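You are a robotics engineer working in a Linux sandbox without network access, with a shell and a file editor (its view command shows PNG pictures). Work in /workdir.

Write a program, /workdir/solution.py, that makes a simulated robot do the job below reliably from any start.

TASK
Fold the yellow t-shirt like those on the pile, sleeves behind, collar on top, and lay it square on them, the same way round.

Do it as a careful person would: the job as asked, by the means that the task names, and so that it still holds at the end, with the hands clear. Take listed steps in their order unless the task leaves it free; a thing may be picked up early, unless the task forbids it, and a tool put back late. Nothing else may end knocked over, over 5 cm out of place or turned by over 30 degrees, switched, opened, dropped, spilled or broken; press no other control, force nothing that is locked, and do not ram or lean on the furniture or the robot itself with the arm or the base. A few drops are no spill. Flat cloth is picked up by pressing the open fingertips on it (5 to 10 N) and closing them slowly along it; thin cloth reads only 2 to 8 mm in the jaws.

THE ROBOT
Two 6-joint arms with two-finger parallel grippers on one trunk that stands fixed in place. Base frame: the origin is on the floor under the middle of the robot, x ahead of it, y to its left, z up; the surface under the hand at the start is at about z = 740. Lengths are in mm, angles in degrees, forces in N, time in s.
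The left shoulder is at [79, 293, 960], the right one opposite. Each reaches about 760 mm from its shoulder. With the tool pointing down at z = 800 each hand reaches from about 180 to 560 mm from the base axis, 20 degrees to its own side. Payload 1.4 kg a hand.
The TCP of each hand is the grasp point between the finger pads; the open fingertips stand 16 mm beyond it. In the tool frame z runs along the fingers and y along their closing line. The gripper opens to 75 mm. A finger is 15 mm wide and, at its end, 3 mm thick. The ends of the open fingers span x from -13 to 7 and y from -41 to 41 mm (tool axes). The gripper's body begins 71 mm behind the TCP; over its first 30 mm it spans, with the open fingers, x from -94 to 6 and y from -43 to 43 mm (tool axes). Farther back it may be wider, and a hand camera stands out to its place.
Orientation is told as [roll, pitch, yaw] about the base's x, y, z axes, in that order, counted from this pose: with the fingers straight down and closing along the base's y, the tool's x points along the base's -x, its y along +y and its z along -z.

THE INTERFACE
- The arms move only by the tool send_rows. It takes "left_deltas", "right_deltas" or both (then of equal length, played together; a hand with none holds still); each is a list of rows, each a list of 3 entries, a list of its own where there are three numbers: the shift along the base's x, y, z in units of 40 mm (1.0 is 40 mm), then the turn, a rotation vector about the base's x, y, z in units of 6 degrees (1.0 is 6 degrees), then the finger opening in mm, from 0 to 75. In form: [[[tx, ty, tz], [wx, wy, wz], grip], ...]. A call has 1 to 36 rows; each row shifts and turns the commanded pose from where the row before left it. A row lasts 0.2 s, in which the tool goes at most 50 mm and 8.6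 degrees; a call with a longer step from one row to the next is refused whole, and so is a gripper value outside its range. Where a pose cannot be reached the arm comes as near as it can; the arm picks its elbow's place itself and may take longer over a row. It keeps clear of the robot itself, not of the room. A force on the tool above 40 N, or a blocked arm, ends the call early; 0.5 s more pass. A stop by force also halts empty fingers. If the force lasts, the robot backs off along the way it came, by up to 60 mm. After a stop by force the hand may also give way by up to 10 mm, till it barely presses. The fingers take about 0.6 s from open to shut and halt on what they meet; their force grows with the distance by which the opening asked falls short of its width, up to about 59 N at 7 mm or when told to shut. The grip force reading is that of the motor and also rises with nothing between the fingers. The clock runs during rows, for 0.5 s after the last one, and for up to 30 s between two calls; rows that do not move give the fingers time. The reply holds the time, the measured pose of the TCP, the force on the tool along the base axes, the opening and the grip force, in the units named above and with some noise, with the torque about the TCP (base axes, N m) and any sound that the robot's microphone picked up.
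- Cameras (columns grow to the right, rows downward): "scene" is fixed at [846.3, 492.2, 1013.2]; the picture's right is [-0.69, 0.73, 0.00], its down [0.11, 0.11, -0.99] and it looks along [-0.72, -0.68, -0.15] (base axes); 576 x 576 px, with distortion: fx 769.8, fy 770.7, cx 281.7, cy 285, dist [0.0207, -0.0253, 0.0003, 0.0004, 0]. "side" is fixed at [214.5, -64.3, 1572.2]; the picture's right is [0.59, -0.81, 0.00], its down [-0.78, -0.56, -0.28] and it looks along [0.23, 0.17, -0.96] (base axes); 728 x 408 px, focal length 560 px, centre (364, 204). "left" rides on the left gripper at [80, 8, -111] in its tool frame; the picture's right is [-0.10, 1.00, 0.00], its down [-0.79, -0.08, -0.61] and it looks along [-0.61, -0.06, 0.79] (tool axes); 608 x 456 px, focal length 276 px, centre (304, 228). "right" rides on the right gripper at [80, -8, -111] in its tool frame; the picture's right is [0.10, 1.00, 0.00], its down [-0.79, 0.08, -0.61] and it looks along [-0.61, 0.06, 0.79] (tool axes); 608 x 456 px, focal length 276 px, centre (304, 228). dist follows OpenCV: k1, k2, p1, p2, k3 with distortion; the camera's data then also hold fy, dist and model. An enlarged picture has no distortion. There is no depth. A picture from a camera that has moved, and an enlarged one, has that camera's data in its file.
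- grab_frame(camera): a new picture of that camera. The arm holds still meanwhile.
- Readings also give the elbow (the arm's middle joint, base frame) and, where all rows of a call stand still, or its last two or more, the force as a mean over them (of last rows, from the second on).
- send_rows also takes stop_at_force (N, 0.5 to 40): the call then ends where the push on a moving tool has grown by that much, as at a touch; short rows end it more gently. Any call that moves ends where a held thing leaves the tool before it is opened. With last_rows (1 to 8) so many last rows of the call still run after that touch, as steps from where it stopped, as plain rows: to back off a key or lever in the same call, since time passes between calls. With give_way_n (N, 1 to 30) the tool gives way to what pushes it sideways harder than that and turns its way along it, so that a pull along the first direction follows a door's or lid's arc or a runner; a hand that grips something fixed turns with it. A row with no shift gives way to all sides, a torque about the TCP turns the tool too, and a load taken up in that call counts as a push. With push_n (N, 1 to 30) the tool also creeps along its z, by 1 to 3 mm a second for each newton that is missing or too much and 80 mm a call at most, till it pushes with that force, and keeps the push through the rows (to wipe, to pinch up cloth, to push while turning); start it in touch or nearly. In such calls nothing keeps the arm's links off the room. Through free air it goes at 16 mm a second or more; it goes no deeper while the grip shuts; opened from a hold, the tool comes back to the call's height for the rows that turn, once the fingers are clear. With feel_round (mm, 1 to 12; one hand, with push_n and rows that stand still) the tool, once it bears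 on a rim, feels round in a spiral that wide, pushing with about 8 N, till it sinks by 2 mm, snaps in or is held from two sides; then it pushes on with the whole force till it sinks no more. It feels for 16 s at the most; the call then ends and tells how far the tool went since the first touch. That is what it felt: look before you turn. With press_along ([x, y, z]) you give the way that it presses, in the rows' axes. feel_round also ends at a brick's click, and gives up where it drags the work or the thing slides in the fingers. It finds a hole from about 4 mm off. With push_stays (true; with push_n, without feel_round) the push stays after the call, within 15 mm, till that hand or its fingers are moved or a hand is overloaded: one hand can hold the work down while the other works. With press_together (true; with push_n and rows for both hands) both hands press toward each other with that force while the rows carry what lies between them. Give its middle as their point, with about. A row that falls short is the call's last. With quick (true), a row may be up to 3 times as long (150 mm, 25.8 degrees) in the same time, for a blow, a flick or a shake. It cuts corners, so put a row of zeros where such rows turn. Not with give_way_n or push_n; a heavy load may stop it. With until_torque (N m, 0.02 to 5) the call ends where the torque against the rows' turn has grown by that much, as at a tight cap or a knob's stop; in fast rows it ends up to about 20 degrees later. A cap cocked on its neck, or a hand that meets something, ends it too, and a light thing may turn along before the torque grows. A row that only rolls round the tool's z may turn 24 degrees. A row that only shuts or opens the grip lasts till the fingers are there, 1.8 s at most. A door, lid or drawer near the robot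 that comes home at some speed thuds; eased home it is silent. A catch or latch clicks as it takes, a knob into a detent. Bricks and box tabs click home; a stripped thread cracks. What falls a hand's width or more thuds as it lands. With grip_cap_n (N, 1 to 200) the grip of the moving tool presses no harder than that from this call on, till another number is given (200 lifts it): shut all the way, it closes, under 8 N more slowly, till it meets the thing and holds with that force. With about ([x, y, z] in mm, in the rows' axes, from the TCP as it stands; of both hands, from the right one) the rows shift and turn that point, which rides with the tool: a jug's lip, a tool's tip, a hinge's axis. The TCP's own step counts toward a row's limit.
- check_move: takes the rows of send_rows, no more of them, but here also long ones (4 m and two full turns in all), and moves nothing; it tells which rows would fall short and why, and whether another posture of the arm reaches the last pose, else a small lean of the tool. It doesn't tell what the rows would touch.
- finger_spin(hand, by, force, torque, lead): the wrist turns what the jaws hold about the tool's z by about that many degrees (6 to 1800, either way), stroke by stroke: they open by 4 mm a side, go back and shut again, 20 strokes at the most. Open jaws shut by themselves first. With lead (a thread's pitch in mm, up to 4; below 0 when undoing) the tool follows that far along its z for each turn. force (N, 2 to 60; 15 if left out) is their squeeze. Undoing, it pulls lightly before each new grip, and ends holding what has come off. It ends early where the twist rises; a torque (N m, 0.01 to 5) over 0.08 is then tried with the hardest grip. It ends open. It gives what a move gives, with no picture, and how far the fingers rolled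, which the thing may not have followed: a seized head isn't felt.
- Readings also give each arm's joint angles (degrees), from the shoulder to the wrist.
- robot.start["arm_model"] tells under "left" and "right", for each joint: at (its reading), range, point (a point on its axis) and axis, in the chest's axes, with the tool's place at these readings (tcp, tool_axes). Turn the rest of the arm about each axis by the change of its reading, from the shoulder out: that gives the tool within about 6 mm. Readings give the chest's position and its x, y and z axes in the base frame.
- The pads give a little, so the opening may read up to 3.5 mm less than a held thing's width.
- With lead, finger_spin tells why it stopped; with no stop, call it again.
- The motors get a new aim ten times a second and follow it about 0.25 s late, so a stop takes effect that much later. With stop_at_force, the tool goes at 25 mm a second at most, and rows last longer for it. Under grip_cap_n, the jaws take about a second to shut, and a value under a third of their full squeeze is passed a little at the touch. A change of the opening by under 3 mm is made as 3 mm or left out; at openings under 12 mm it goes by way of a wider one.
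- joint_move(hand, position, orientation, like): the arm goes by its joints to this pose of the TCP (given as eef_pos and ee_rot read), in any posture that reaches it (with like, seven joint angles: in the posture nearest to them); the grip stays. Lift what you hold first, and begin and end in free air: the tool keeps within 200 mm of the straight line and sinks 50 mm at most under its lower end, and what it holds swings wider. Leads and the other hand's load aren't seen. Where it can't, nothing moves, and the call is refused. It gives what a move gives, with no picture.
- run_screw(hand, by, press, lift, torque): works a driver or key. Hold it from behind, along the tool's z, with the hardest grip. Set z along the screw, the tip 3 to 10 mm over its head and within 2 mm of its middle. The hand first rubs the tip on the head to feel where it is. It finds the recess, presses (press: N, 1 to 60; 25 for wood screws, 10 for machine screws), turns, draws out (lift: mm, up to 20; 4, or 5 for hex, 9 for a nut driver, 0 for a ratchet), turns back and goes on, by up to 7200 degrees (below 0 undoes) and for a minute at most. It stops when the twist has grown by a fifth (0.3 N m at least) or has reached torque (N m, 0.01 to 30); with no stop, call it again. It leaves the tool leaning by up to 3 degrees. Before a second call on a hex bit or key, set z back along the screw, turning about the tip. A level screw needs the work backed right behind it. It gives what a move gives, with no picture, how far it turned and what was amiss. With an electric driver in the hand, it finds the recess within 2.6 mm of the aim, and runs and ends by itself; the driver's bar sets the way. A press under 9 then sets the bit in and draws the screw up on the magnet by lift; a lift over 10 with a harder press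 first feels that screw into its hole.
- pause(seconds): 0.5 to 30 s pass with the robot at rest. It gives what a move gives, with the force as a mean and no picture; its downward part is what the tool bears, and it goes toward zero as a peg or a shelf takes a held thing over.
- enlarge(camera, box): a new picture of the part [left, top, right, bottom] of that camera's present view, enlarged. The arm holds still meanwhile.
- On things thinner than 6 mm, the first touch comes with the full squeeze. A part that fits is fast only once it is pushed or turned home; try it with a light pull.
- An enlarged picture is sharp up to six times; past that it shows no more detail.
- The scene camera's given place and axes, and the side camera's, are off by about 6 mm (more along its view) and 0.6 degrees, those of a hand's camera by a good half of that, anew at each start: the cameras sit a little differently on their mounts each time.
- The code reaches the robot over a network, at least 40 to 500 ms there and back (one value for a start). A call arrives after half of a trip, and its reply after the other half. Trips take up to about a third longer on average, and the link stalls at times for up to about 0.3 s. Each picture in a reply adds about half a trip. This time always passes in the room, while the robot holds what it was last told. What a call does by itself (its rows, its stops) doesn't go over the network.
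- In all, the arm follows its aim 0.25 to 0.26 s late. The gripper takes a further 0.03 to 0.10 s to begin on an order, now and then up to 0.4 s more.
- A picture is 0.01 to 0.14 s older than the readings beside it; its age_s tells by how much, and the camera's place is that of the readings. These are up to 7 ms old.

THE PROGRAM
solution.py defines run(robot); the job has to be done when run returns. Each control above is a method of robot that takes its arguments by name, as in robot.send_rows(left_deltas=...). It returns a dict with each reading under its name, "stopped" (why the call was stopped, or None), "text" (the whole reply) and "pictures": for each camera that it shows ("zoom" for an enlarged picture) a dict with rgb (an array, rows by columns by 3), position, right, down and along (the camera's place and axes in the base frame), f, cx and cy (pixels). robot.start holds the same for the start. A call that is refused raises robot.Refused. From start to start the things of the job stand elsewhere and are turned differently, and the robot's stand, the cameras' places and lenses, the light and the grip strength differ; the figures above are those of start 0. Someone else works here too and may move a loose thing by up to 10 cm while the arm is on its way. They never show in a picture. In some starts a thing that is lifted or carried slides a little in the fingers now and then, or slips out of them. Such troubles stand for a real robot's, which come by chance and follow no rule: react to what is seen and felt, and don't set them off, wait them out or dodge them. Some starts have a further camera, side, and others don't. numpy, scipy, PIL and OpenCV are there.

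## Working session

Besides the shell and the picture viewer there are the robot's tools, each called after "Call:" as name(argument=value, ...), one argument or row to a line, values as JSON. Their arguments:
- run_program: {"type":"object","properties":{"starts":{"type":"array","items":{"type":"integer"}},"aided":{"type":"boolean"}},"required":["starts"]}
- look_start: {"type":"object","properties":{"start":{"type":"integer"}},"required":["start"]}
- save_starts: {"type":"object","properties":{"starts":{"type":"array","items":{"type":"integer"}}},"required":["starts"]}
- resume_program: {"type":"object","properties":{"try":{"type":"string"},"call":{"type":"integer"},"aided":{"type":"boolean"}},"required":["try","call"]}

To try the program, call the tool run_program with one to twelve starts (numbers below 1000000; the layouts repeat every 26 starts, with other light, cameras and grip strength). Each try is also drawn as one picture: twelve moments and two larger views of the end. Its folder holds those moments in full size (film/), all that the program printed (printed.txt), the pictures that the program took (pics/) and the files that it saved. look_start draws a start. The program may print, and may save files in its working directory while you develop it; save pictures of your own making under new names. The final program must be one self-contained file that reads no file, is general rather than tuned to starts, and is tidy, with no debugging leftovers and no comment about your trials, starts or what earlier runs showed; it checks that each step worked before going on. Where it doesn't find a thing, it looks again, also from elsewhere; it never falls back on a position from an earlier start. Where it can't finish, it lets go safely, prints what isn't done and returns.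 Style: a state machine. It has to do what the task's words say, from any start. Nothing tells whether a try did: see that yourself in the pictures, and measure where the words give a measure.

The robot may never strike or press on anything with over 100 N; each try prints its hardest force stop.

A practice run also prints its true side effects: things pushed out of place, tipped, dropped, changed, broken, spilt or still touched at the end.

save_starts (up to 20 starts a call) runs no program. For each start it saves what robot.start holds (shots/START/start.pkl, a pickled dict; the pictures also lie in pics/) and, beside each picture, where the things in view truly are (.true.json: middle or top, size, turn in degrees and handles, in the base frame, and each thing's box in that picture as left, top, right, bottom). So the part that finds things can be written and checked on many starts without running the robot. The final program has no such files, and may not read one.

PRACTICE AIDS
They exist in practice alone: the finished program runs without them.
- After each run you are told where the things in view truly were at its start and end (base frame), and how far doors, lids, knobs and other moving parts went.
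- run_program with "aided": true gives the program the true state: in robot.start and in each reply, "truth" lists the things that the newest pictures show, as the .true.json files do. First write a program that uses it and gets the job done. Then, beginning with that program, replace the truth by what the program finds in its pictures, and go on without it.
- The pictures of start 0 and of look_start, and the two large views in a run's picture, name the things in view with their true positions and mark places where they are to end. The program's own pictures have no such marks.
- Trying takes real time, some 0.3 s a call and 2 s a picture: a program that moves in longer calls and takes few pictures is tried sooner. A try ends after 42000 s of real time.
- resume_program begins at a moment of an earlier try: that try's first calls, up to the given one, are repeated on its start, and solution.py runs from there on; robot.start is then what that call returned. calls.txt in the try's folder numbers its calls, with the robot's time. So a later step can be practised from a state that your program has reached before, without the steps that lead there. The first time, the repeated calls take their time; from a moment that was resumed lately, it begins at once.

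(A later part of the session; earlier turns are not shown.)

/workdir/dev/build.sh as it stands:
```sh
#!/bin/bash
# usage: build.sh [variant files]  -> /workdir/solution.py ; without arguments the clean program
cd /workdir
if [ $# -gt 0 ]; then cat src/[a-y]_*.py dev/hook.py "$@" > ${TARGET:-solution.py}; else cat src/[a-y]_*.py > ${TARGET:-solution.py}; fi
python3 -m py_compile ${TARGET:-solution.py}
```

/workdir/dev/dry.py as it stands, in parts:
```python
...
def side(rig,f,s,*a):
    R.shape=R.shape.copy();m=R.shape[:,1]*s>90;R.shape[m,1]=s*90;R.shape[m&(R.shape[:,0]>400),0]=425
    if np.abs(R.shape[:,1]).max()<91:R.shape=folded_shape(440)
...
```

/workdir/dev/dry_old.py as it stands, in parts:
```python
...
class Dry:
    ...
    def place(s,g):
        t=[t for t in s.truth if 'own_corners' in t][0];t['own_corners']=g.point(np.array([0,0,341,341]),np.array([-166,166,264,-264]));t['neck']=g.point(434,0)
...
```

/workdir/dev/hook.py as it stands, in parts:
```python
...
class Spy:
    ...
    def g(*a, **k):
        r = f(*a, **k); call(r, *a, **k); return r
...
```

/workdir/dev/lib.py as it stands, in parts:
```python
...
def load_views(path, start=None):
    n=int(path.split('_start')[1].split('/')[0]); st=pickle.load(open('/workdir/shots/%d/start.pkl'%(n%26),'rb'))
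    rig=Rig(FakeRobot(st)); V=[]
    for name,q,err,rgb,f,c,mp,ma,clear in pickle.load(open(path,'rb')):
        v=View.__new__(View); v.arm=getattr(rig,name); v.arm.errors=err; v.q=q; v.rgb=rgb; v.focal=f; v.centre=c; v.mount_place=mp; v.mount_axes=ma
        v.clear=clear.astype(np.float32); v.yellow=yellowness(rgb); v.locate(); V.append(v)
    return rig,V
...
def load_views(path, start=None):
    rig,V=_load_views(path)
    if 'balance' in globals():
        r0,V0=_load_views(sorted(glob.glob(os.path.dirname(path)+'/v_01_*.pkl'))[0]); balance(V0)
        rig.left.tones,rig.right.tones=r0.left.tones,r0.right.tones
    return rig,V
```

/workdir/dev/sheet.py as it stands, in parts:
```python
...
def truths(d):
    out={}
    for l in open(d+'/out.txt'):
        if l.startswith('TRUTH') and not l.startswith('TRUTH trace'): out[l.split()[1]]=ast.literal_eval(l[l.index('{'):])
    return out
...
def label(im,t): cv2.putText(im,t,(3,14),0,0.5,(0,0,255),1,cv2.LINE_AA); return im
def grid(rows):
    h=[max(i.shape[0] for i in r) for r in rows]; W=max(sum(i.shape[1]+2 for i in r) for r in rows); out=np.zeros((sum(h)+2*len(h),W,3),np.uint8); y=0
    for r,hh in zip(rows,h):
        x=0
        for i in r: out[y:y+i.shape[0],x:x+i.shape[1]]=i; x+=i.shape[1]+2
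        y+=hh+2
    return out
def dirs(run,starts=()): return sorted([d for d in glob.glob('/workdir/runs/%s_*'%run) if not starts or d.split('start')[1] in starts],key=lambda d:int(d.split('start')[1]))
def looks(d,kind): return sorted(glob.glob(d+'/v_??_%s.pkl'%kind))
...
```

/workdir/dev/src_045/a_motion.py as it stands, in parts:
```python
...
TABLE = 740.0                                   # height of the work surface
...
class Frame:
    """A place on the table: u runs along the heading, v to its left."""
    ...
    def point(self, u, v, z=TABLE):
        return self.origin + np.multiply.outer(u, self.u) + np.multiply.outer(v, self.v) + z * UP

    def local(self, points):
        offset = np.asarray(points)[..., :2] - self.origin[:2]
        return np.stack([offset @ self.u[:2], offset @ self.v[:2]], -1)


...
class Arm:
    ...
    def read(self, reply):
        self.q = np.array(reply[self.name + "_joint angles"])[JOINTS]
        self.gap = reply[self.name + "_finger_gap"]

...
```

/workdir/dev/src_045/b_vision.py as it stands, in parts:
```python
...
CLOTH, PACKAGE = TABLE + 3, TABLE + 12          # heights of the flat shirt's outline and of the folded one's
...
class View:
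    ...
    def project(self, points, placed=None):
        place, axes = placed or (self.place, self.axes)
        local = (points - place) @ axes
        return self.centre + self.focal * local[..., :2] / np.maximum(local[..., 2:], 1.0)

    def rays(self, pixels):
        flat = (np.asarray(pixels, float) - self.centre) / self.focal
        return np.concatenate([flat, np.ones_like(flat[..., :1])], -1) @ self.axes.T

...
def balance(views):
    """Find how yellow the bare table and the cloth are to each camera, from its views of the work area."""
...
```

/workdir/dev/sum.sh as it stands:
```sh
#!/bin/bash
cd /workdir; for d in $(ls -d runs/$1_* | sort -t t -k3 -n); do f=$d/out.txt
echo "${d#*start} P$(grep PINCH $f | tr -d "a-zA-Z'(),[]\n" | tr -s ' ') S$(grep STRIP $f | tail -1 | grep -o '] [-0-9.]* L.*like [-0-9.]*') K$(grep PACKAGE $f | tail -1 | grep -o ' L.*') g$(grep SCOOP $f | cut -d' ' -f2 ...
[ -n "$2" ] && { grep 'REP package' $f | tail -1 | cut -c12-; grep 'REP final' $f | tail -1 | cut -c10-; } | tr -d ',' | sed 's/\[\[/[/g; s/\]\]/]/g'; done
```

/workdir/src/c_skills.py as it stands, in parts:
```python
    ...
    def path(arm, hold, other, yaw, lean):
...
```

```bash
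cd /workdir; dev/build.sh; for d in runs/046_*; do echo "${d#*start} $(grep -E '^(COLLAR|LOWER)' $d/out.txt | cut -c1-21 | sed 's/COLLAR/C/;s/LOWER/L/' | tr '\n' ' ') $(grep STRIP $d/out.txt | tail -1 | grep -o 'L [0-9]*') $(grep PACKAGE $d/out.txt | head -1 | grep -o ' L.*' | sed 's/neck 0//') $(grep LAYERS $d/out.txt | cut -d'[' -f1 | sed 's/LAYERS//' | tr '\n' ' ')"; done; dev/sum.sh 046 | sed 's/P.*K/K/'; python3 dev/fin.py 046 check_package:0; cp dev/v.jpg dev/v2.jpg;  python3 dev/fin.py 046 inspect:-1; python3 -c "
import cv2,numpy as np
cv2.imwrite('/workdir/dev/v.jpg',np.vstack([cv2.imread('/workdir/dev/v2.jpg'),cv2.imread('/workdir/dev/v.jpg')]))"
```

```text
2912 C 27 8 217 10 L 219.0  L 444  L 215 W 190  like 1.5  True 7.0 0.00 0.82  
2913 C 27 8 213 10 L 219.75 C 27 8 220 0 L 216.75 C 27 8 224 0 L 213.0  L 435  L 216 W 208  like 0.9  True 7.3 0.00 0.90   True 8.4 0.00 0.98  
2914 C 27 8 216 10 L 218.0  L 442  L 214 W 198  like -0.8  True 6.6 0.00 1.00  
2915 C 27 8 214 10 L 230.25 C 27 8 230 0 C 31 8 230 0 C 31 4 230 0 L 220.0 C 27 8 237 0 C 31 8 237 0 C 31 4 237 0 C 31 0 237 0 L 218.5  L 437  L 211 W 182  like -0.0  True 6.7 0.00 0.82   True 6.3 0.00 0.85  
2917 C 27 8 214 10 L 204.0 C 27 8 204 31 L 210.0 C 27 8 200 39 L 212.25  L 439  L 216 W 196  like -0.4  True 7.5 0.05 0.77   True 7.0 0.08 0.74  
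2920 C 27 8 215 10 L 224.5 C 27 8 224 0 L 214.25  L 441  L 219 W 196  like 0.3  True 7.6 0.00 0.80  
2922 C 27 8 215 10 L 218.0  L 441  L 216 W 186  like 2.0  True 7.6 0.00 0.81  
2925 C 27 8 216 10 L 212.5  L 441  L 218 W 184  like 0.5  True 8.4 0.27 0.62   True 8.9 0.10 0.88  
2928 C 27 8 217 10 L 196.5 C 27 8 199 46 L 203.25 C 27 8 185 73 L 210.0  L 444  L 198 W 194  like 1.0  True 6.8 0.00 0.74  
2931 C 27 8 215 10 L 211.5  L 440  L 200 W 186  like 0.6  False 5.3 0.92 0.08   False 6.6 1.00 0.00   True 7.1 1.00 0.00  
2936 C 27 8 218 10 L 211.0 C 27 8 211 24 L 230.25 C 27 8 223 0 L 215.25  L 446  L 220 W 198  like -0.1  True 6.8 0.00 0.86  
2937 C 27 8 217 10 L 212.75  L 443  L 201 W 186  like 0.4  True 7.2 0.23 0.70   True 8.4 0.24 0.67  
2912 K L 212 W 190 neck 0 like 0.3 g7.0 [-2 -0] -0 O [3 1 3 13]
2913 K L 213 W 198 neck 0 like 0.5 g7.6 8.4 [-1 -0] -1 O [-1 -1 13 23]
2914 K L 214 W 196 neck 0 like -0.6 g6.6 [-1 2] -1 O [5 -2 6 6]
2915 K L 214 W 168 neck 0 like -0.4 g6.8 6.3 [-0 2] -0 O [5 -1 6 8]
2917 K L 211 W 193 neck 0 like 0.6 g7.6 7.2 [-2 0] -0 O [5 -2 14 12]
2920 K L 218 W 194 neck 0 like 0.8 g7.6 [-3 3] -0 O [1 1 3 17]
2922 K L 211 W 186 neck 0 like 2.3 g7.6 [0 0] 1 O [-5 0 1 7]
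2925 K L 214 W 170 neck 0 like 1.0 g8.4 8.9 [-1 1] -0 O [-1 2 2 8]
2928 K L 191 W 174 neck 0 like -0.4 g7.0 [-2 -1] -0 O [1 -13 -7 1]
2931 K L 220 W 180 neck 0 like 2.0 g5.3 6.6 7.1 [-0 6] 3 O [3 -4 17 3]
2936 K L 218 W 196 neck 0 like 0.2 g6.8 [-1 1] -0 O [7 -5 6 24]
2937 K L 218 W 174 neck 0 like 1.9 g7.2 8.8 [-2 1] 0 O [3 -3 4 10]
```

View /workdir/dev/v.jpg

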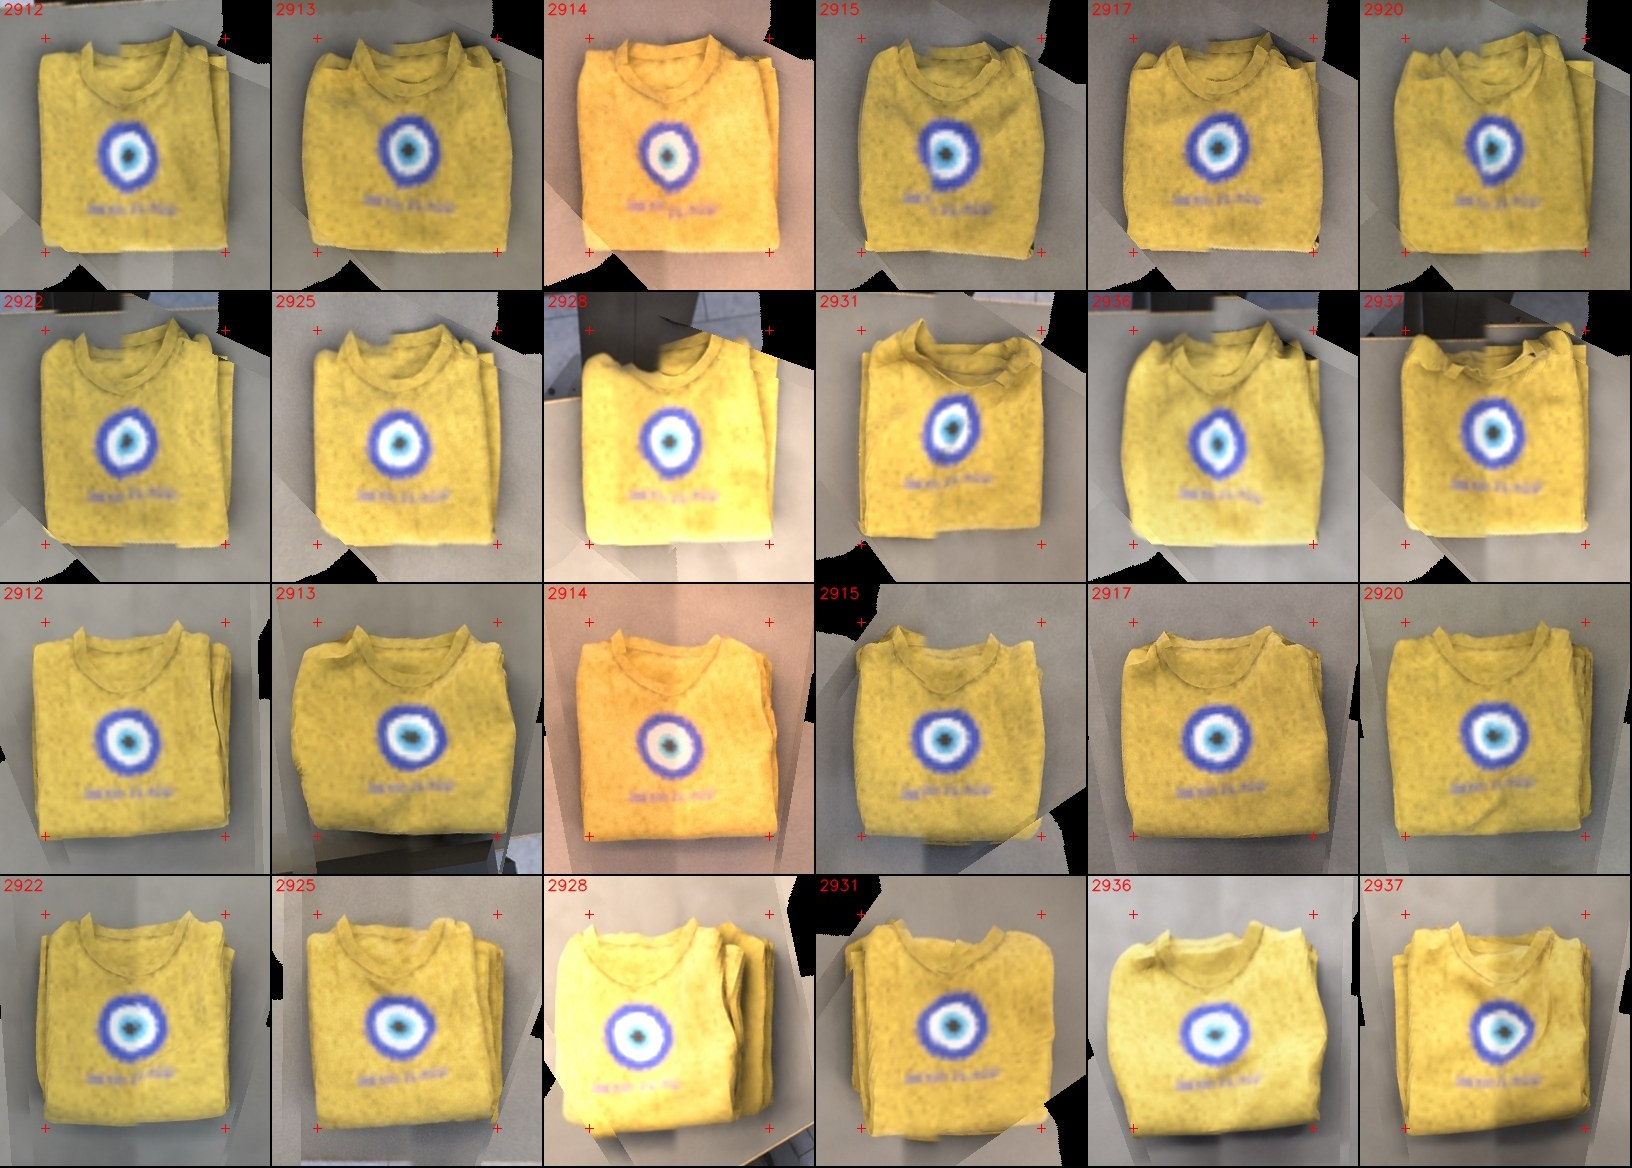

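```bash
cd /workdir && grep -v '^  #\|^TRUTH' runs/046_start2928/out.txt | cut -c1-170 | sed -n '2,200p' | grep -v 'STATE\|FIT\|COLLAR\|LOWER\|PINCH'; cat > dev/t26.py <<'E'
import sys; sys.path.insert(0,'/workdir/dev')
from sheet import *
d=glob.glob('/workdir/runs/'+sys.argv[1])[0]; ims=[]
for spec in sys.argv[2:]:
    name,i=spec.split(':'); rig,V=load_views(glob.glob(d+'/v_%s*.pkl'%name)[0]); v=V[int(i)]
    im=v.rgb[...,::-1].copy(); b,c=v.arm.tones; m=((v.yellow-b)/(c-b)>0.5).astype(np.uint8)
    cv2.drawContours(im,cv2.findContours(m,cv2.RETR_LIST,cv2.CHAIN_APPROX_NONE)[0],-1,(255,0,0),1); ims.append(label(np.ascontiguousarray(im[:300,60:560]),spec+' %.2f %.2f'%(b,c)))
cv2.imwrite('/workdir/dev/v.jpg',grid([ims[k:k+3] for k in range(0,len(ims),3)]))
E
ls runs/046_start2928 | grep '^v_' | tr '\n' ' '
```

```text
ERRORS [-0.3 0.6 0.4 -3.8 -0.4 -1.0 0.0 0.1 0.1 1.3 -1.7 -4.3 1.0 1.3 4.9] [0.3 0.9 -1.0 -2.8 0.0 3.2 -0.5 -0.2 0.1 0.4 -2.5 -1.9 -1.1 -1.3 -1.9]
PILE [431.6 -396.0] -31.0 L 215 W 178 neck 0 like 2.1 798.500141275994
STRIP [496.5 9.5] 0.4 L 444 W 176 neck 0 like 1.9 [[-91, -89, -89, -89, -89, -87, -89, -87, -85], [87, 89, 91, 91, 89, 87, 87, 87, 83]]
STRIP [474.8 9.5] 0.5 L 444 W 178 neck 0 like 2.2 [[-91, -89, -89, -89, -89, -87, -89, -87, -85], [87, 89, 91, 93, 89, 87, 87, 87, 81]]
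MISSING 0.00
MISSING 0.00
PACKAGE [310.5 -3.5] 172.2 L 198 W 194 neck 0 like 1.0
REP package hem [[95, 26], [103, -42]] slv [[-14, 55], [20, -34]] neck [110, 14] c [3, 8] top 779
MISSING 0.00
PACKAGE [458.2 -120.2] -25.4 L 216 W 193 neck 0 like 2.6
REP package hem [[74, 7], [78, -60]] slv [[-40, 39], [-10, -50]] neck [91, -5] c [-23, -8] top 779
MISSING 0.00
PACKAGE [550.2 -73.8] -42.2 L 215 W 188 neck 0 like 1.5
REP package hem [[76, 7], [80, -63]] slv [[-36, 40], [-5, -52]] neck [93, -5] c [-20, -10] top 779
MISSING 0.00
PACKAGE [545.6 -107.6] -48.5 L 165 W 108 neck 0 like 0.5
REP package hem [[53, 59], [71, -6]] slv [[-65, 66], [-13, -16]] neck [72, 54] c [-38, 22] top 779
MISSING 0.00
PACKAGE [563.1 -71.1] -22.1 L 191 W 174 neck 0 like -0.4
REP package hem [[66, 43], [73, -23]] slv [[-48, 72], [-12, -16]] neck [84, 34] c [-29, 24] top 776
PILE [432.0 -396.2] -30.8 L 216 W 180 neck 0 like 2.1 798.518662478108
MISSING 0.00
SCOOP 7.0 [549.0 -90.7 738.6]
LAYERS True 6.8 0.00 0.74 [533.4 -129.2] -22.091739160638667
NOTE lag [-2.9 -1.2] -0.9
OVERHANG [1.0 -13.7 -7.0 1.0]
MARK None
REP final hem [[67, 49], [66, -28]] slv [[-41, 77], [-15, -14]] neck [84, 34] c [-30, 28] top 840 pile [-11, -3] -0
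v_01_find_shirt.pkl v_02_find_pile.pkl v_03_check_flat.pkl v_04_check_side.pkl v_05_check_side.pkl v_06_check_strip.pkl v_07_check_package.pkl v_08_check_package.pkl v_09_check_package.pkl v_10_check_package.pkl v_11_check_package.pkl v_12_check_pile.pkl v_13_inspect.pkl v_lift0.pkl v_lower0.pkl v_lower1.pkl v_lower2.pkl 
```

```bash
cd /workdir && python3 dev/t26.py 046_start2928 lower0:0 lower0:1 10:0 10:1 10:2 10:3 11:0 11:2 13:1
```

```text
(no output)
```

View /workdir/dev/v.jpg

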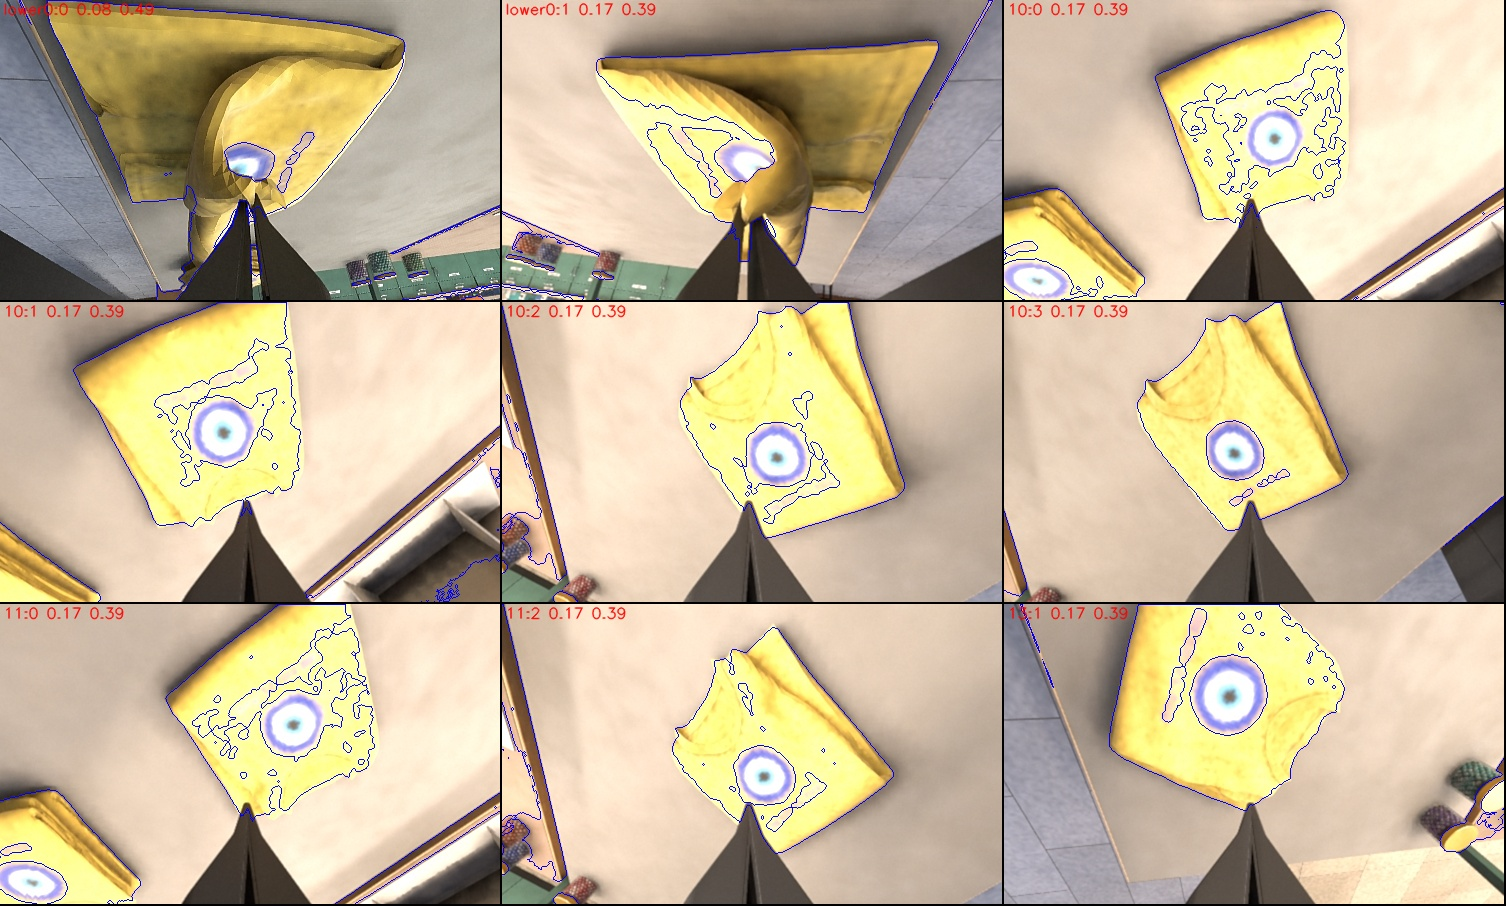

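```bash
cd /workdir && cat > dev/t27.py <<'E'
import sys; sys.path.insert(0,'/workdir/dev')
from sheet import *
ims=[]
for d in dirs(sys.argv[1],sys.argv[2:]):
    Ls=[l for l in open(d+'/out.txt') if l.startswith('LAYERS')]
    for k,l in enumerate(Ls):
        rig,V=load_views(d+'/v_lift%d.pkl'%k); v=V[0]; x=[float(w) for w in re.findall(r'-?\d+\.?\d*',l)]; f=Frame(*x[3:6])
        im=((v.rgb[...,::-1]/255.)**0.7*255).astype(np.uint8); b,c=v.arm.tones; m=((v.yellow-b)/(c-b)>0.5).astype(np.uint8)
        cv2.drawContours(im,cv2.findContours(m,cv2.RETR_LIST,cv2.CHAIN_APPROX_NONE)[0],-1,(255,0,0),1)
        cv2.polylines(im,[v.project(f.point(np.array([-10,90,90,-10]),np.array([8,8,20,20]),CLOTH)).astype(np.int32)],True,(0,0,255))
        ims.append(label(np.ascontiguousarray(im[40:290,130:380]),d[-4:]+' g%.1f %.2f'%(x[0],x[1])))
cv2.imwrite('/workdir/dev/v.jpg',grid([ims[k:k+7] for k in range(0,len(ims),7)]))
E
python3 dev/t27.py 046; ls shots | wc -l
```

```text
54
```

View /workdir/dev/v.jpg

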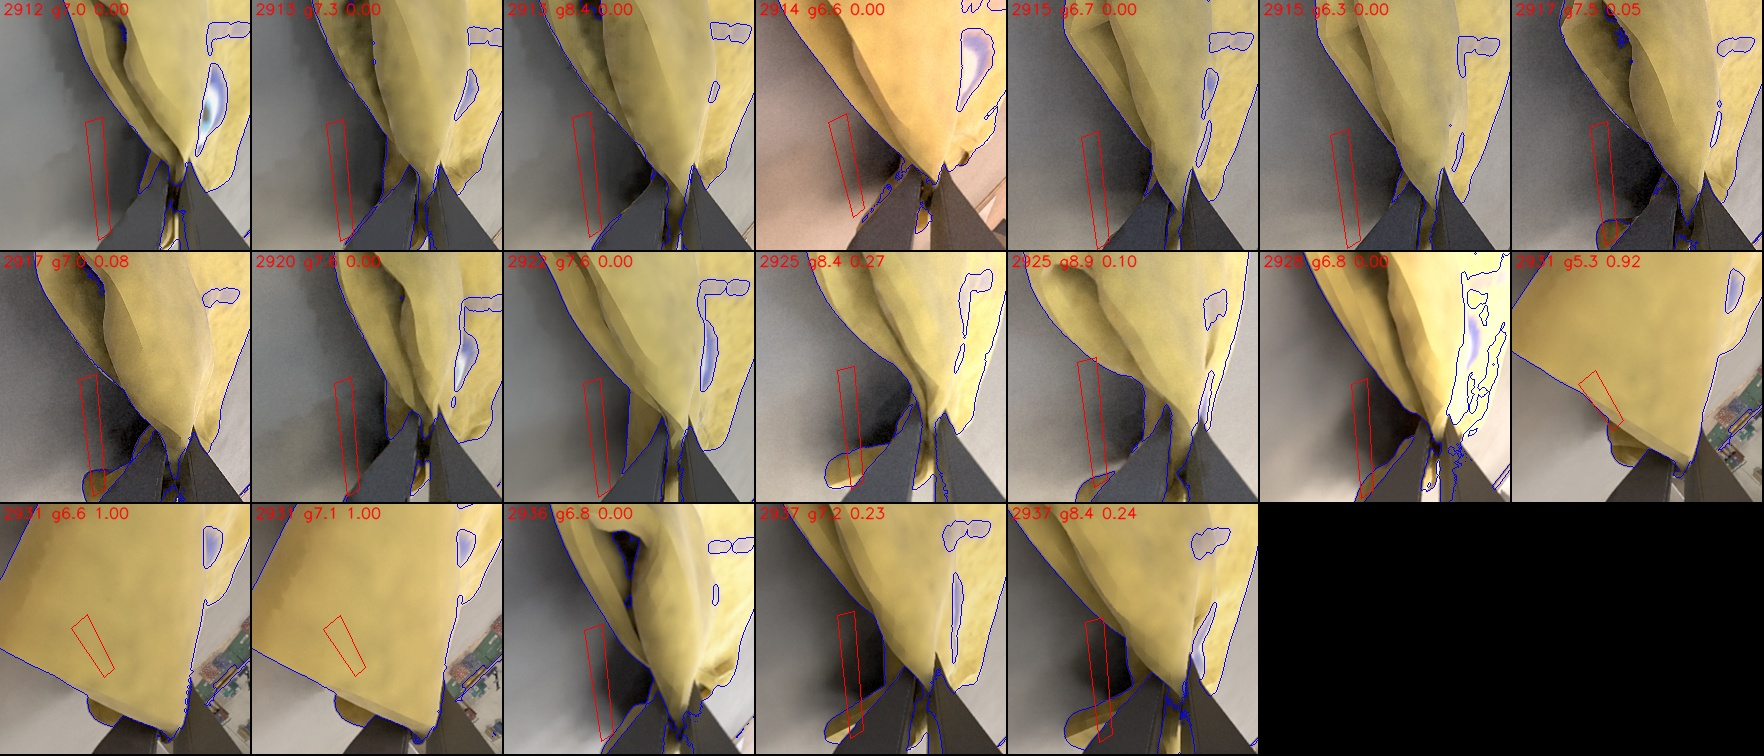

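```bash
cd /workdir && cat > dev/t28.py <<'E'
import sys; sys.path.insert(0,'/workdir/dev')
from sheet import *
def feats(rgb):
    I=cv2.GaussianBlur(rgb,(0,0),0.8).astype(np.float32); R,G,B=I[...,0],I[...,1],I[...,2]; M=I.max(2)
    return [(np.minimum(R,1.25*G)-B)/(M+25),(G-B)/(M+25),(G-B)/(np.maximum(G,B)+25),(np.minimum(1.15*R,G)-B)/np.sqrt(M+25)/15]
rows=[]
for run in sys.argv[1:]:
  for d in dirs(run):
    r0,V0=load_views(looks(d,'find_shirt')[0]); F0=[feats(v.rgb) for v in V0]; tones=[]
    for k in range(4):
        for v,F in zip(V0,F0): v.yellow=F[k]
        balance(V0); tones.append({a.name:a.tones for a in r0.arms})
    stat={n:[[[],[]] for _ in range(4)] for n in ('left','right')}
    for p in sorted(glob.glob(d+'/v_??_*.pkl')):
        rig,V=_load=load_views(p)
        for v in V:
            b,c=v.arm.tones; m=(((v.yellow-b)/(c-b)>0.5)&(v.clear>0)).astype(np.uint8)
            ray=v.rays(np.stack(np.meshgrid(np.arange(608),np.arange(456)),-1)); t=(TABLE-v.place[2])/np.minimum(ray[...,2],-1e-3); X=v.place+ray*t[...,None]
            area=(X[...,0]>235)&(X[...,0]<760)&(np.abs(X[...,1]+100)<520)&(cv2.erode(v.clear,np.ones((9,9)))>0)
            full=np.zeros_like(m); cs=[c for c in cv2.findContours(cv2.morphologyEx(m,cv2.MORPH_CLOSE,np.ones((5,5))),cv2.RETR_EXTERNAL,cv2.CHAIN_APPROX_NONE)[0] if cv2.contourArea(c)>800]; cv2.drawContours(full,cs,-1,1,-1)
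            rim=(cv2.erode(full,np.ones((7,7)))>cv2.erode(full,np.ones((21,21))))&area; out=(cv2.dilate(full,np.ones((51,51)))>cv2.dilate(full,np.ones((9,9))))&area
            if rim.sum()<500 or out.sum()<500: continue
            for k,f in enumerate(feats(v.rgb)):
                b,c=tones[k][v.arm.name]; g=(f-b)/(c-b); stat[v.arm.name][k][0].append(np.percentile(g[rim],5)); stat[v.arm.name][k][1].append(np.percentile(g[out],97))
    for n in stat:
        row=[(np.sort(s[0])[1],np.sort(s[1])[-2],tones[k][n][1]-tones[k][n][0]) for k,s in enumerate(stat[n])]; rows.append(row)
        if min(r[0] for r in row)<0.62 or max(r[1] for r in row)>0.25: print(d[-4:],n[0],' | '.join('%.2f %.2f (%.2f)'%r for r in row),flush=True)
R=np.array(rows); print('median',np.median(R,0).round(2).tolist()); print('worst',R[...,0].min(0).round(2).tolist(),R[...,1].max(0).round(2).tolist(),R[...,2].min(0).round(2).tolist())
E
nproc; timeout 560 python3 dev/t28.py 044 046
```

```text
2
2860 r 0.77 0.13 (0.43) | 0.77 0.10 (0.33) | 0.76 0.10 (0.39) | 0.54 0.09 (0.37)
2861 r 0.47 0.09 (0.44) | 0.35 0.08 (0.34) | 0.35 0.07 (0.39) | 0.34 0.07 (0.35)
2864 r 0.67 0.07 (0.40) | 0.68 0.07 (0.31) | 0.68 0.06 (0.38) | 0.38 0.05 (0.34)
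2866 l 0.85 0.09 (0.39) | 0.84 0.09 (0.30) | 0.84 0.08 (0.37) | 0.60 0.08 (0.34)
2866 r 0.82 0.10 (0.39) | 0.80 0.09 (0.30) | 0.80 0.08 (0.36) | 0.45 0.07 (0.33)
2868 r 0.74 0.11 (0.42) | 0.74 0.09 (0.33) | 0.74 0.08 (0.38) | 0.62 0.07 (0.36)
2870 r 0.74 0.07 (0.43) | 0.71 0.06 (0.33) | 0.70 0.06 (0.38) | 0.49 0.06 (0.33)
2872 r 0.72 0.12 (0.43) | 0.69 0.10 (0.33) | 0.68 0.09 (0.39) | 0.56 0.08 (0.36)
2874 l 0.82 0.10 (0.44) | 0.78 0.10 (0.35) | 0.79 0.09 (0.40) | 0.61 0.07 (0.38)
2874 r 0.74 0.14 (0.41) | 0.68 0.13 (0.33) | 0.70 0.12 (0.36) | 0.55 0.09 (0.37)
2876 r 0.79 0.27 (0.44) | 0.77 0.18 (0.35) | 0.76 0.18 (0.38) | 0.51 0.16 (0.36)
2878 l 0.80 0.11 (0.46) | 0.74 0.09 (0.36) | 0.74 0.08 (0.41) | 0.61 0.07 (0.38)
2878 r 0.78 0.12 (0.42) | 0.74 0.10 (0.33) | 0.74 0.09 (0.38) | 0.61 0.08 (0.35)
2880 r 0.71 0.10 (0.41) | 0.72 0.08 (0.32) | 0.69 0.07 (0.37) | 0.46 0.07 (0.33)
2882 r 0.57 0.09 (0.40) | 0.57 0.07 (0.31) | 0.57 0.07 (0.37) | 0.24 0.06 (0.32)
2912 l 0.86 0.09 (0.42) | 0.84 0.08 (0.33) | 0.83 0.07 (0.39) | 0.60 0.06 (0.36)
2912 r 0.80 0.08 (0.43) | 0.78 0.07 (0.34) | 0.78 0.07 (0.39) | 0.53 0.05 (0.36)
2913 r 0.66 0.09 (0.41) | 0.58 0.08 (0.31) | 0.58 0.07 (0.37) | 0.49 0.06 (0.33)
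2914 l 0.81 0.16 (0.43) | 0.78 0.13 (0.35) | 0.78 0.12 (0.40) | 0.60 0.11 (0.38)
2914 r 0.66 0.16 (0.23) | 0.69 0.14 (0.27) | 0.75 0.16 (0.31) | 0.52 0.13 (0.31)
2915 r 0.64 0.13 (0.41) | 0.66 0.11 (0.32) | 0.63 0.10 (0.38) | 0.41 0.09 (0.34)
2917 r 0.81 0.09 (0.42) | 0.79 0.08 (0.32) | 0.78 0.07 (0.38) | 0.55 0.06 (0.33)
2920 r 0.75 0.14 (0.40) | 0.74 0.12 (0.31) | 0.72 0.11 (0.36) | 0.55 0.10 (0.32)
2922 r 0.77 0.10 (0.43) | 0.72 0.08 (0.33) | 0.71 0.07 (0.38) | 0.58 0.06 (0.34)
2925 r 0.77 0.12 (0.38) | 0.73 0.10 (0.32) | 0.71 0.10 (0.37) | 0.58 0.09 (0.35)
2928 r 0.39 0.45 (0.22) | 0.63 0.66 (0.28) | 0.59 0.62 (0.28) | 0.37 0.67 (0.32)
2931 r 0.53 0.11 (0.41) | 0.43 0.08 (0.32) | 0.43 0.07 (0.39) | 0.42 0.06 (0.35)
2936 r 0.73 0.06 (0.38) | 0.72 0.05 (0.32) | 0.72 0.04 (0.35) | 0.46 0.04 (0.35)
2937 l 0.75 0.06 (0.43) | 0.73 0.04 (0.35) | 0.76 0.04 (0.40) | 0.49 0.03 (0.39)
2937 r 0.69 0.07 (0.39) | 0.70 0.06 (0.31) | 0.74 0.05 (0.36) | 0.47 0.04 (0.35)
median [[0.7799999713897705, 0.10000000149011612, 0.41999998688697815], [0.7799999713897705, 0.09000000357627869, 0.33000001311302185], [0.7799999713897705, 0.07999999821186066, 0.3799999952316284], [0.6000000238418579, 0.07000000029802322, 0.3499999940395355]]
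worst [0.38999998569488525, 0.3499999940395355, 0.3499999940395355, 0.23999999463558197] [0.44999998807907104, 0.6600000262260437, 0.6200000047683716, 0.6700000166893005] [0.2199999988079071, 0.27000001072883606, 0.2800000011920929, 0.3100000023841858]
```

```bash
cd /workdir && grep TRUTH runs/046_start2922/out.txt | sed -n '1p;$p' | cut -c1-330; cat > dev/t29.py <<'E'
import sys; sys.path.insert(0,'/workdir/dev')
from sheet import *
for run in sys.argv[1:]:
  for d in dirs(run):
    t=list(truths(d).values())[-1]; f=Frame(*t['pile'][0][:2],t['pile'][1]+90); c=np.array(t['c'])
    m=[l for l in open(d+'/out.txt') if l.startswith('MARK')][-1].strip()
    print(d[-4:],'hem u',f.local(c[:2])[:,0].round().astype(int),'z',c[:2,2],'neck',f.local(np.array(t['neck'])).round().astype(int),int(t['neck'][2]),'c',f.local(np.array(t['centre'])).round().astype(int),int(t['centre'][2]),'top',int(t['top']),'size',np.round(t['size']).astype(int) if t['size'] else None,m)
E
python3 dev/t29.py 044 046; python3 - <<'E'
import json,glob
for t in json.load(open(glob.glob('/workdir/shots/0/pics/*side.true.json')[0])): print({k:v for k,v in t.items() if k!='box'})
E
```

```text
TRUTH 01_find_shirt {'c': [[323, -171, 742], [218, 145, 742], [519, 336, 743], [678, -143, 743]], 'neck': [682.0, 124.0, 742.0], 'top': 748.0, 'centre': [490.0, 60.0, 742.0], 'size': None, 'pile': [[399.0, -400.0, 792.0], -95.0]}
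TRUTH 10_inspect {'c': [[482, -373, 812], [464, -451, 811], [418, -352, 812], [402, -457, 818]], 'neck': [496.0, -409.0, 804.0], 'top': 841.0, 'centre': [385.0, -401.0, 815.0], 'size': None, 'pile': [[399.0, -400.0, 792.0], -95.0]}
2860 hem u [83 73] z [811 812] neck [97  5] 808 c [-13  -7] 814 top 835 size None MARK [2.0 -5.4 29.4]
2861 hem u [90 90] z [812 814] neck [96 -5] 811 c [-9  2] 815 top 840 size None MARK [1.9 -7.3 31.5]
2864 hem u [87 88] z [811 813] neck [95  5] 811 c [-12   1] 813 top 835 size None MARK [-2.0 -4.6 29.6]
2866 hem u [98 88] z [815 818] neck [82 -1] 819 c [-18   3] 815 top 839 size None MARK [-14.5 -3.4 29.3]
2868 hem u [97 90] z [812 812] neck [83  7] 808 c [-17  -3] 814 top 836 size None MARK [-14.5 -0.4 26.9]
2870 hem u [97 79] z [813 811] neck [91  2] 815 c [-15   3] 816 top 849 size None MARK [-7.1 -2.9 24.4]
2872 hem u [98 88] z [815 810] neck [92 -6] 818 c [-10  -6] 816 top 845 size None MARK [-3.5 -13.3 30.2]
2874 hem u [96 88] z [815 816] neck [87  3] 815 c [-14   8] 816 top 841 size None MARK [-9.2 4.0 29.0]
2876 hem u [84 82] z [812 810] neck [89 11] 813 c [-17   7] 814 top 842 size None MARK [-7.5 3.2 28.7]
2878 hem u [93 75] z [817 809] neck [ 79 -15] 811 c [-17   0] 818 top 846 size None MARK [-10.5 -16.4 31.5]
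2880 hem u [78 84] z [813 815] neck [ 90 -11] 811 c [-18  -2] 816 top 844 size None MARK [-7.0 -11.2 29.5]
2882 hem u [94 81] z [814 809] neck [85  7] 818 c [-14   3] 816 top 846 size None MARK [-11.5 2.7 32.4]
2912 hem u [84 83] z [811 817] neck [95  5] 810 c [-14   3] 814 top 835 size None MARK [-2.1 3.1 31.6]
2913 hem u [78 61] z [812 816] neck [94 -1] 804 c [-16  -1] 816 top 844 size None MARK [1.8 -8.7 23.2]
2914 hem u [84 68] z [816 818] neck [90 10] 811 c [-18   2] 815 top 839 size None MARK [-6.6 4.4 28.9]
2915 hem u [81 70] z [812 817] neck [95 10] 804 c [-17   1] 816 top 840 size None MARK [-0.1 0.7 28.3]
2917 hem u [78 65] z [813 819] neck [95 12] 804 c [-17  -4] 814 top 841 size None MARK [1.1 2.2 26.0]
2920 hem u [79 71] z [812 812] neck [98  2] 804 c [-15   8] 816 top 839 size None MARK [5.0 -2.2 26.8]
2922 hem u [80 69] z [812 811] neck [97 -1] 804 c [-14  -2] 815 top 841 size None MARK [2.8 -0.1 25.4]
2925 hem u [79 74] z [818 813] neck [99 16] 806 c [-10   7] 815 top 838 size None MARK [5.5 3.8 29.1]
2928 hem u [78 77] z [812 812] neck [94 37] 812 c [-19  31] 813 top 840 size None MARK None
2931 hem u [68 60] z [818 808] neck [74  3] 804 c [-15  -5] 816 top 843 size None MARK [4.0 -4.6 26.1]
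2936 hem u [75 78] z [813 814] neck [91 10] 808 c [-19   1] 814 top 840 size None MARK [-2.1 2.8 25.8]
2937 hem u [72 68] z [812 811] neck [ 83 -13] 804 c [-17   2] 817 top 846 size None MARK [-0.3 -10.4 31.8]Traceback (most recent call last):
  File "<stdin>", line 2, in <module>
AttributeError: 'str' object has no attribute 'items'
```

```bash
cd /workdir && for d in runs/044_* runs/046_*; do echo "${d#*start} $(grep -m1 PILE $d/out.txt | grep -o 'W [0-9]*') $(grep STRIP $d/out.txt | tail -1 | grep -o '\[\[.*' | python3 -c "
import sys,numpy as np
a=np.array(eval(sys.stdin.read())); print(*(a[1]-a[0]))") P$(grep PINCH $d/out.txt | tr -d "a-zA-Z'(),[]\n" | tr -s ' ') $(grep PACKAGE $d/out.txt | grep -o 'W [0-9]*' | tr -d 'W\n')"; done
```

```text
2860 W 182 170 170 174 178 176 170 168 160 152 P 1.9 4.9 3.2 3.0 2.4 3.0  184 190 188
2861 W 182 182 180 184 182 182 176 174 172 162 P 1.8 3.8 2.5 2.8 3.2 3.0  188 194
2864 W 182 178 182 182 182 182 180 178 174 168 P 2.6 3.2 2.7 3.4 3.6 3.1  190 186 186
2866 W 178 174 170 172 174 172 170 170 168 166 P 2.0 3.2 2.2 3.2 2.5 2.5  184 184
2868 W 180 174 176 176 178 180 176 178 174 168 P 2.1 1.9 2.1 3.1 2.4 3.0  186 186 186
2870 W 182 174 176 176 176 178 176 176 172 164 P 2.7 3.4 3.0 2.7 3.0 2.7  192 188 188
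2872 W 182 172 172 174 178 178 176 178 180 176 P 2.5 4.0 2.3 3.0 2.6 2.8  184 182 182
2874 W 182 192 194 196 192 188 184 182 180 174 P 2.3 3.4 2.3 3.4 2.7 3.0  198 196 198
2876 W 178 188 186 188 188 188 182 176 174 168 P 2.0 2.4 2.4 3.1 2.0 3.1  192 196 196
2878 W 174 164 172 174 176 176 176 174 172 162 P 2.3 1.6 2.5 3.8 4.0 2.5  184 190 190
2880 W 184 170 172 174 176 176 176 176 176 172 P 2.3 3.0 2.7 3.4 2.7 2.3  186 180 180
2882 W 182 174 176 178 178 178 176 174 174 166 P 2.7 2.7 2.7 2.7 2.7 3.8  190 184 186
2912 W 182 176 178 182 182 182 178 178 174 170 P 2.1 2.9 3.1 2.9 2.6 2.6  190 186 190
2913 W 182 176 180 184 186 190 188 186 184 178 P 2.5 2.9 2.9 3.1 3.4 3.8  208 206 198
2914 W 182 182 182 182 182 180 180 180 174 166 P 2.2 3.0 2.1 2.9 1.8 2.9  198 192 196
2915 W 174 164 164 164 168 172 168 168 166 162 P 2.1 3.2 2.9 3.6 3.4 1.7  182 172 170 168
2917 W 182 172 176 180 182 184 184 184 182 180 P 2.2 3.4 3.3 3.1 2.9 2.9  196 196 196 193
2920 W 182 176 176 178 180 180 178 176 170 160 P 2.4 1.9 2.2 3.2 2.4 3.8  196 194
2922 W 182 176 176 178 178 176 174 172 172 168 P 1.8 2.5 2.9 3.4 2.4 2.5  186 186
2925 W 182 174 176 174 174 174 172 170 166 160 P 2.4 3.0 2.7 3.8 3.8 2.7  184 180 182 170
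2928 W 178 178 178 180 182 178 174 176 174 166 P 2.0 2.4 2.6 2.8 2.4 3.2  194 193 188 108 174
2931 W 178 170 174 176 178 178 176 174 174 170 P 2.4 2.7 2.4 4.2 3.1 2.0  186 182 180 180
2936 W 182 170 174 176 178 176 172 172 172 168 P 2.3 2.9 2.7 3.6 2.7 2.5  198 196 196
2937 W 182 176 178 180 182 182 180 178 180 174 P 1.6 3.2 2.8 3.6 2.8 2.8  186 186 186 174
```

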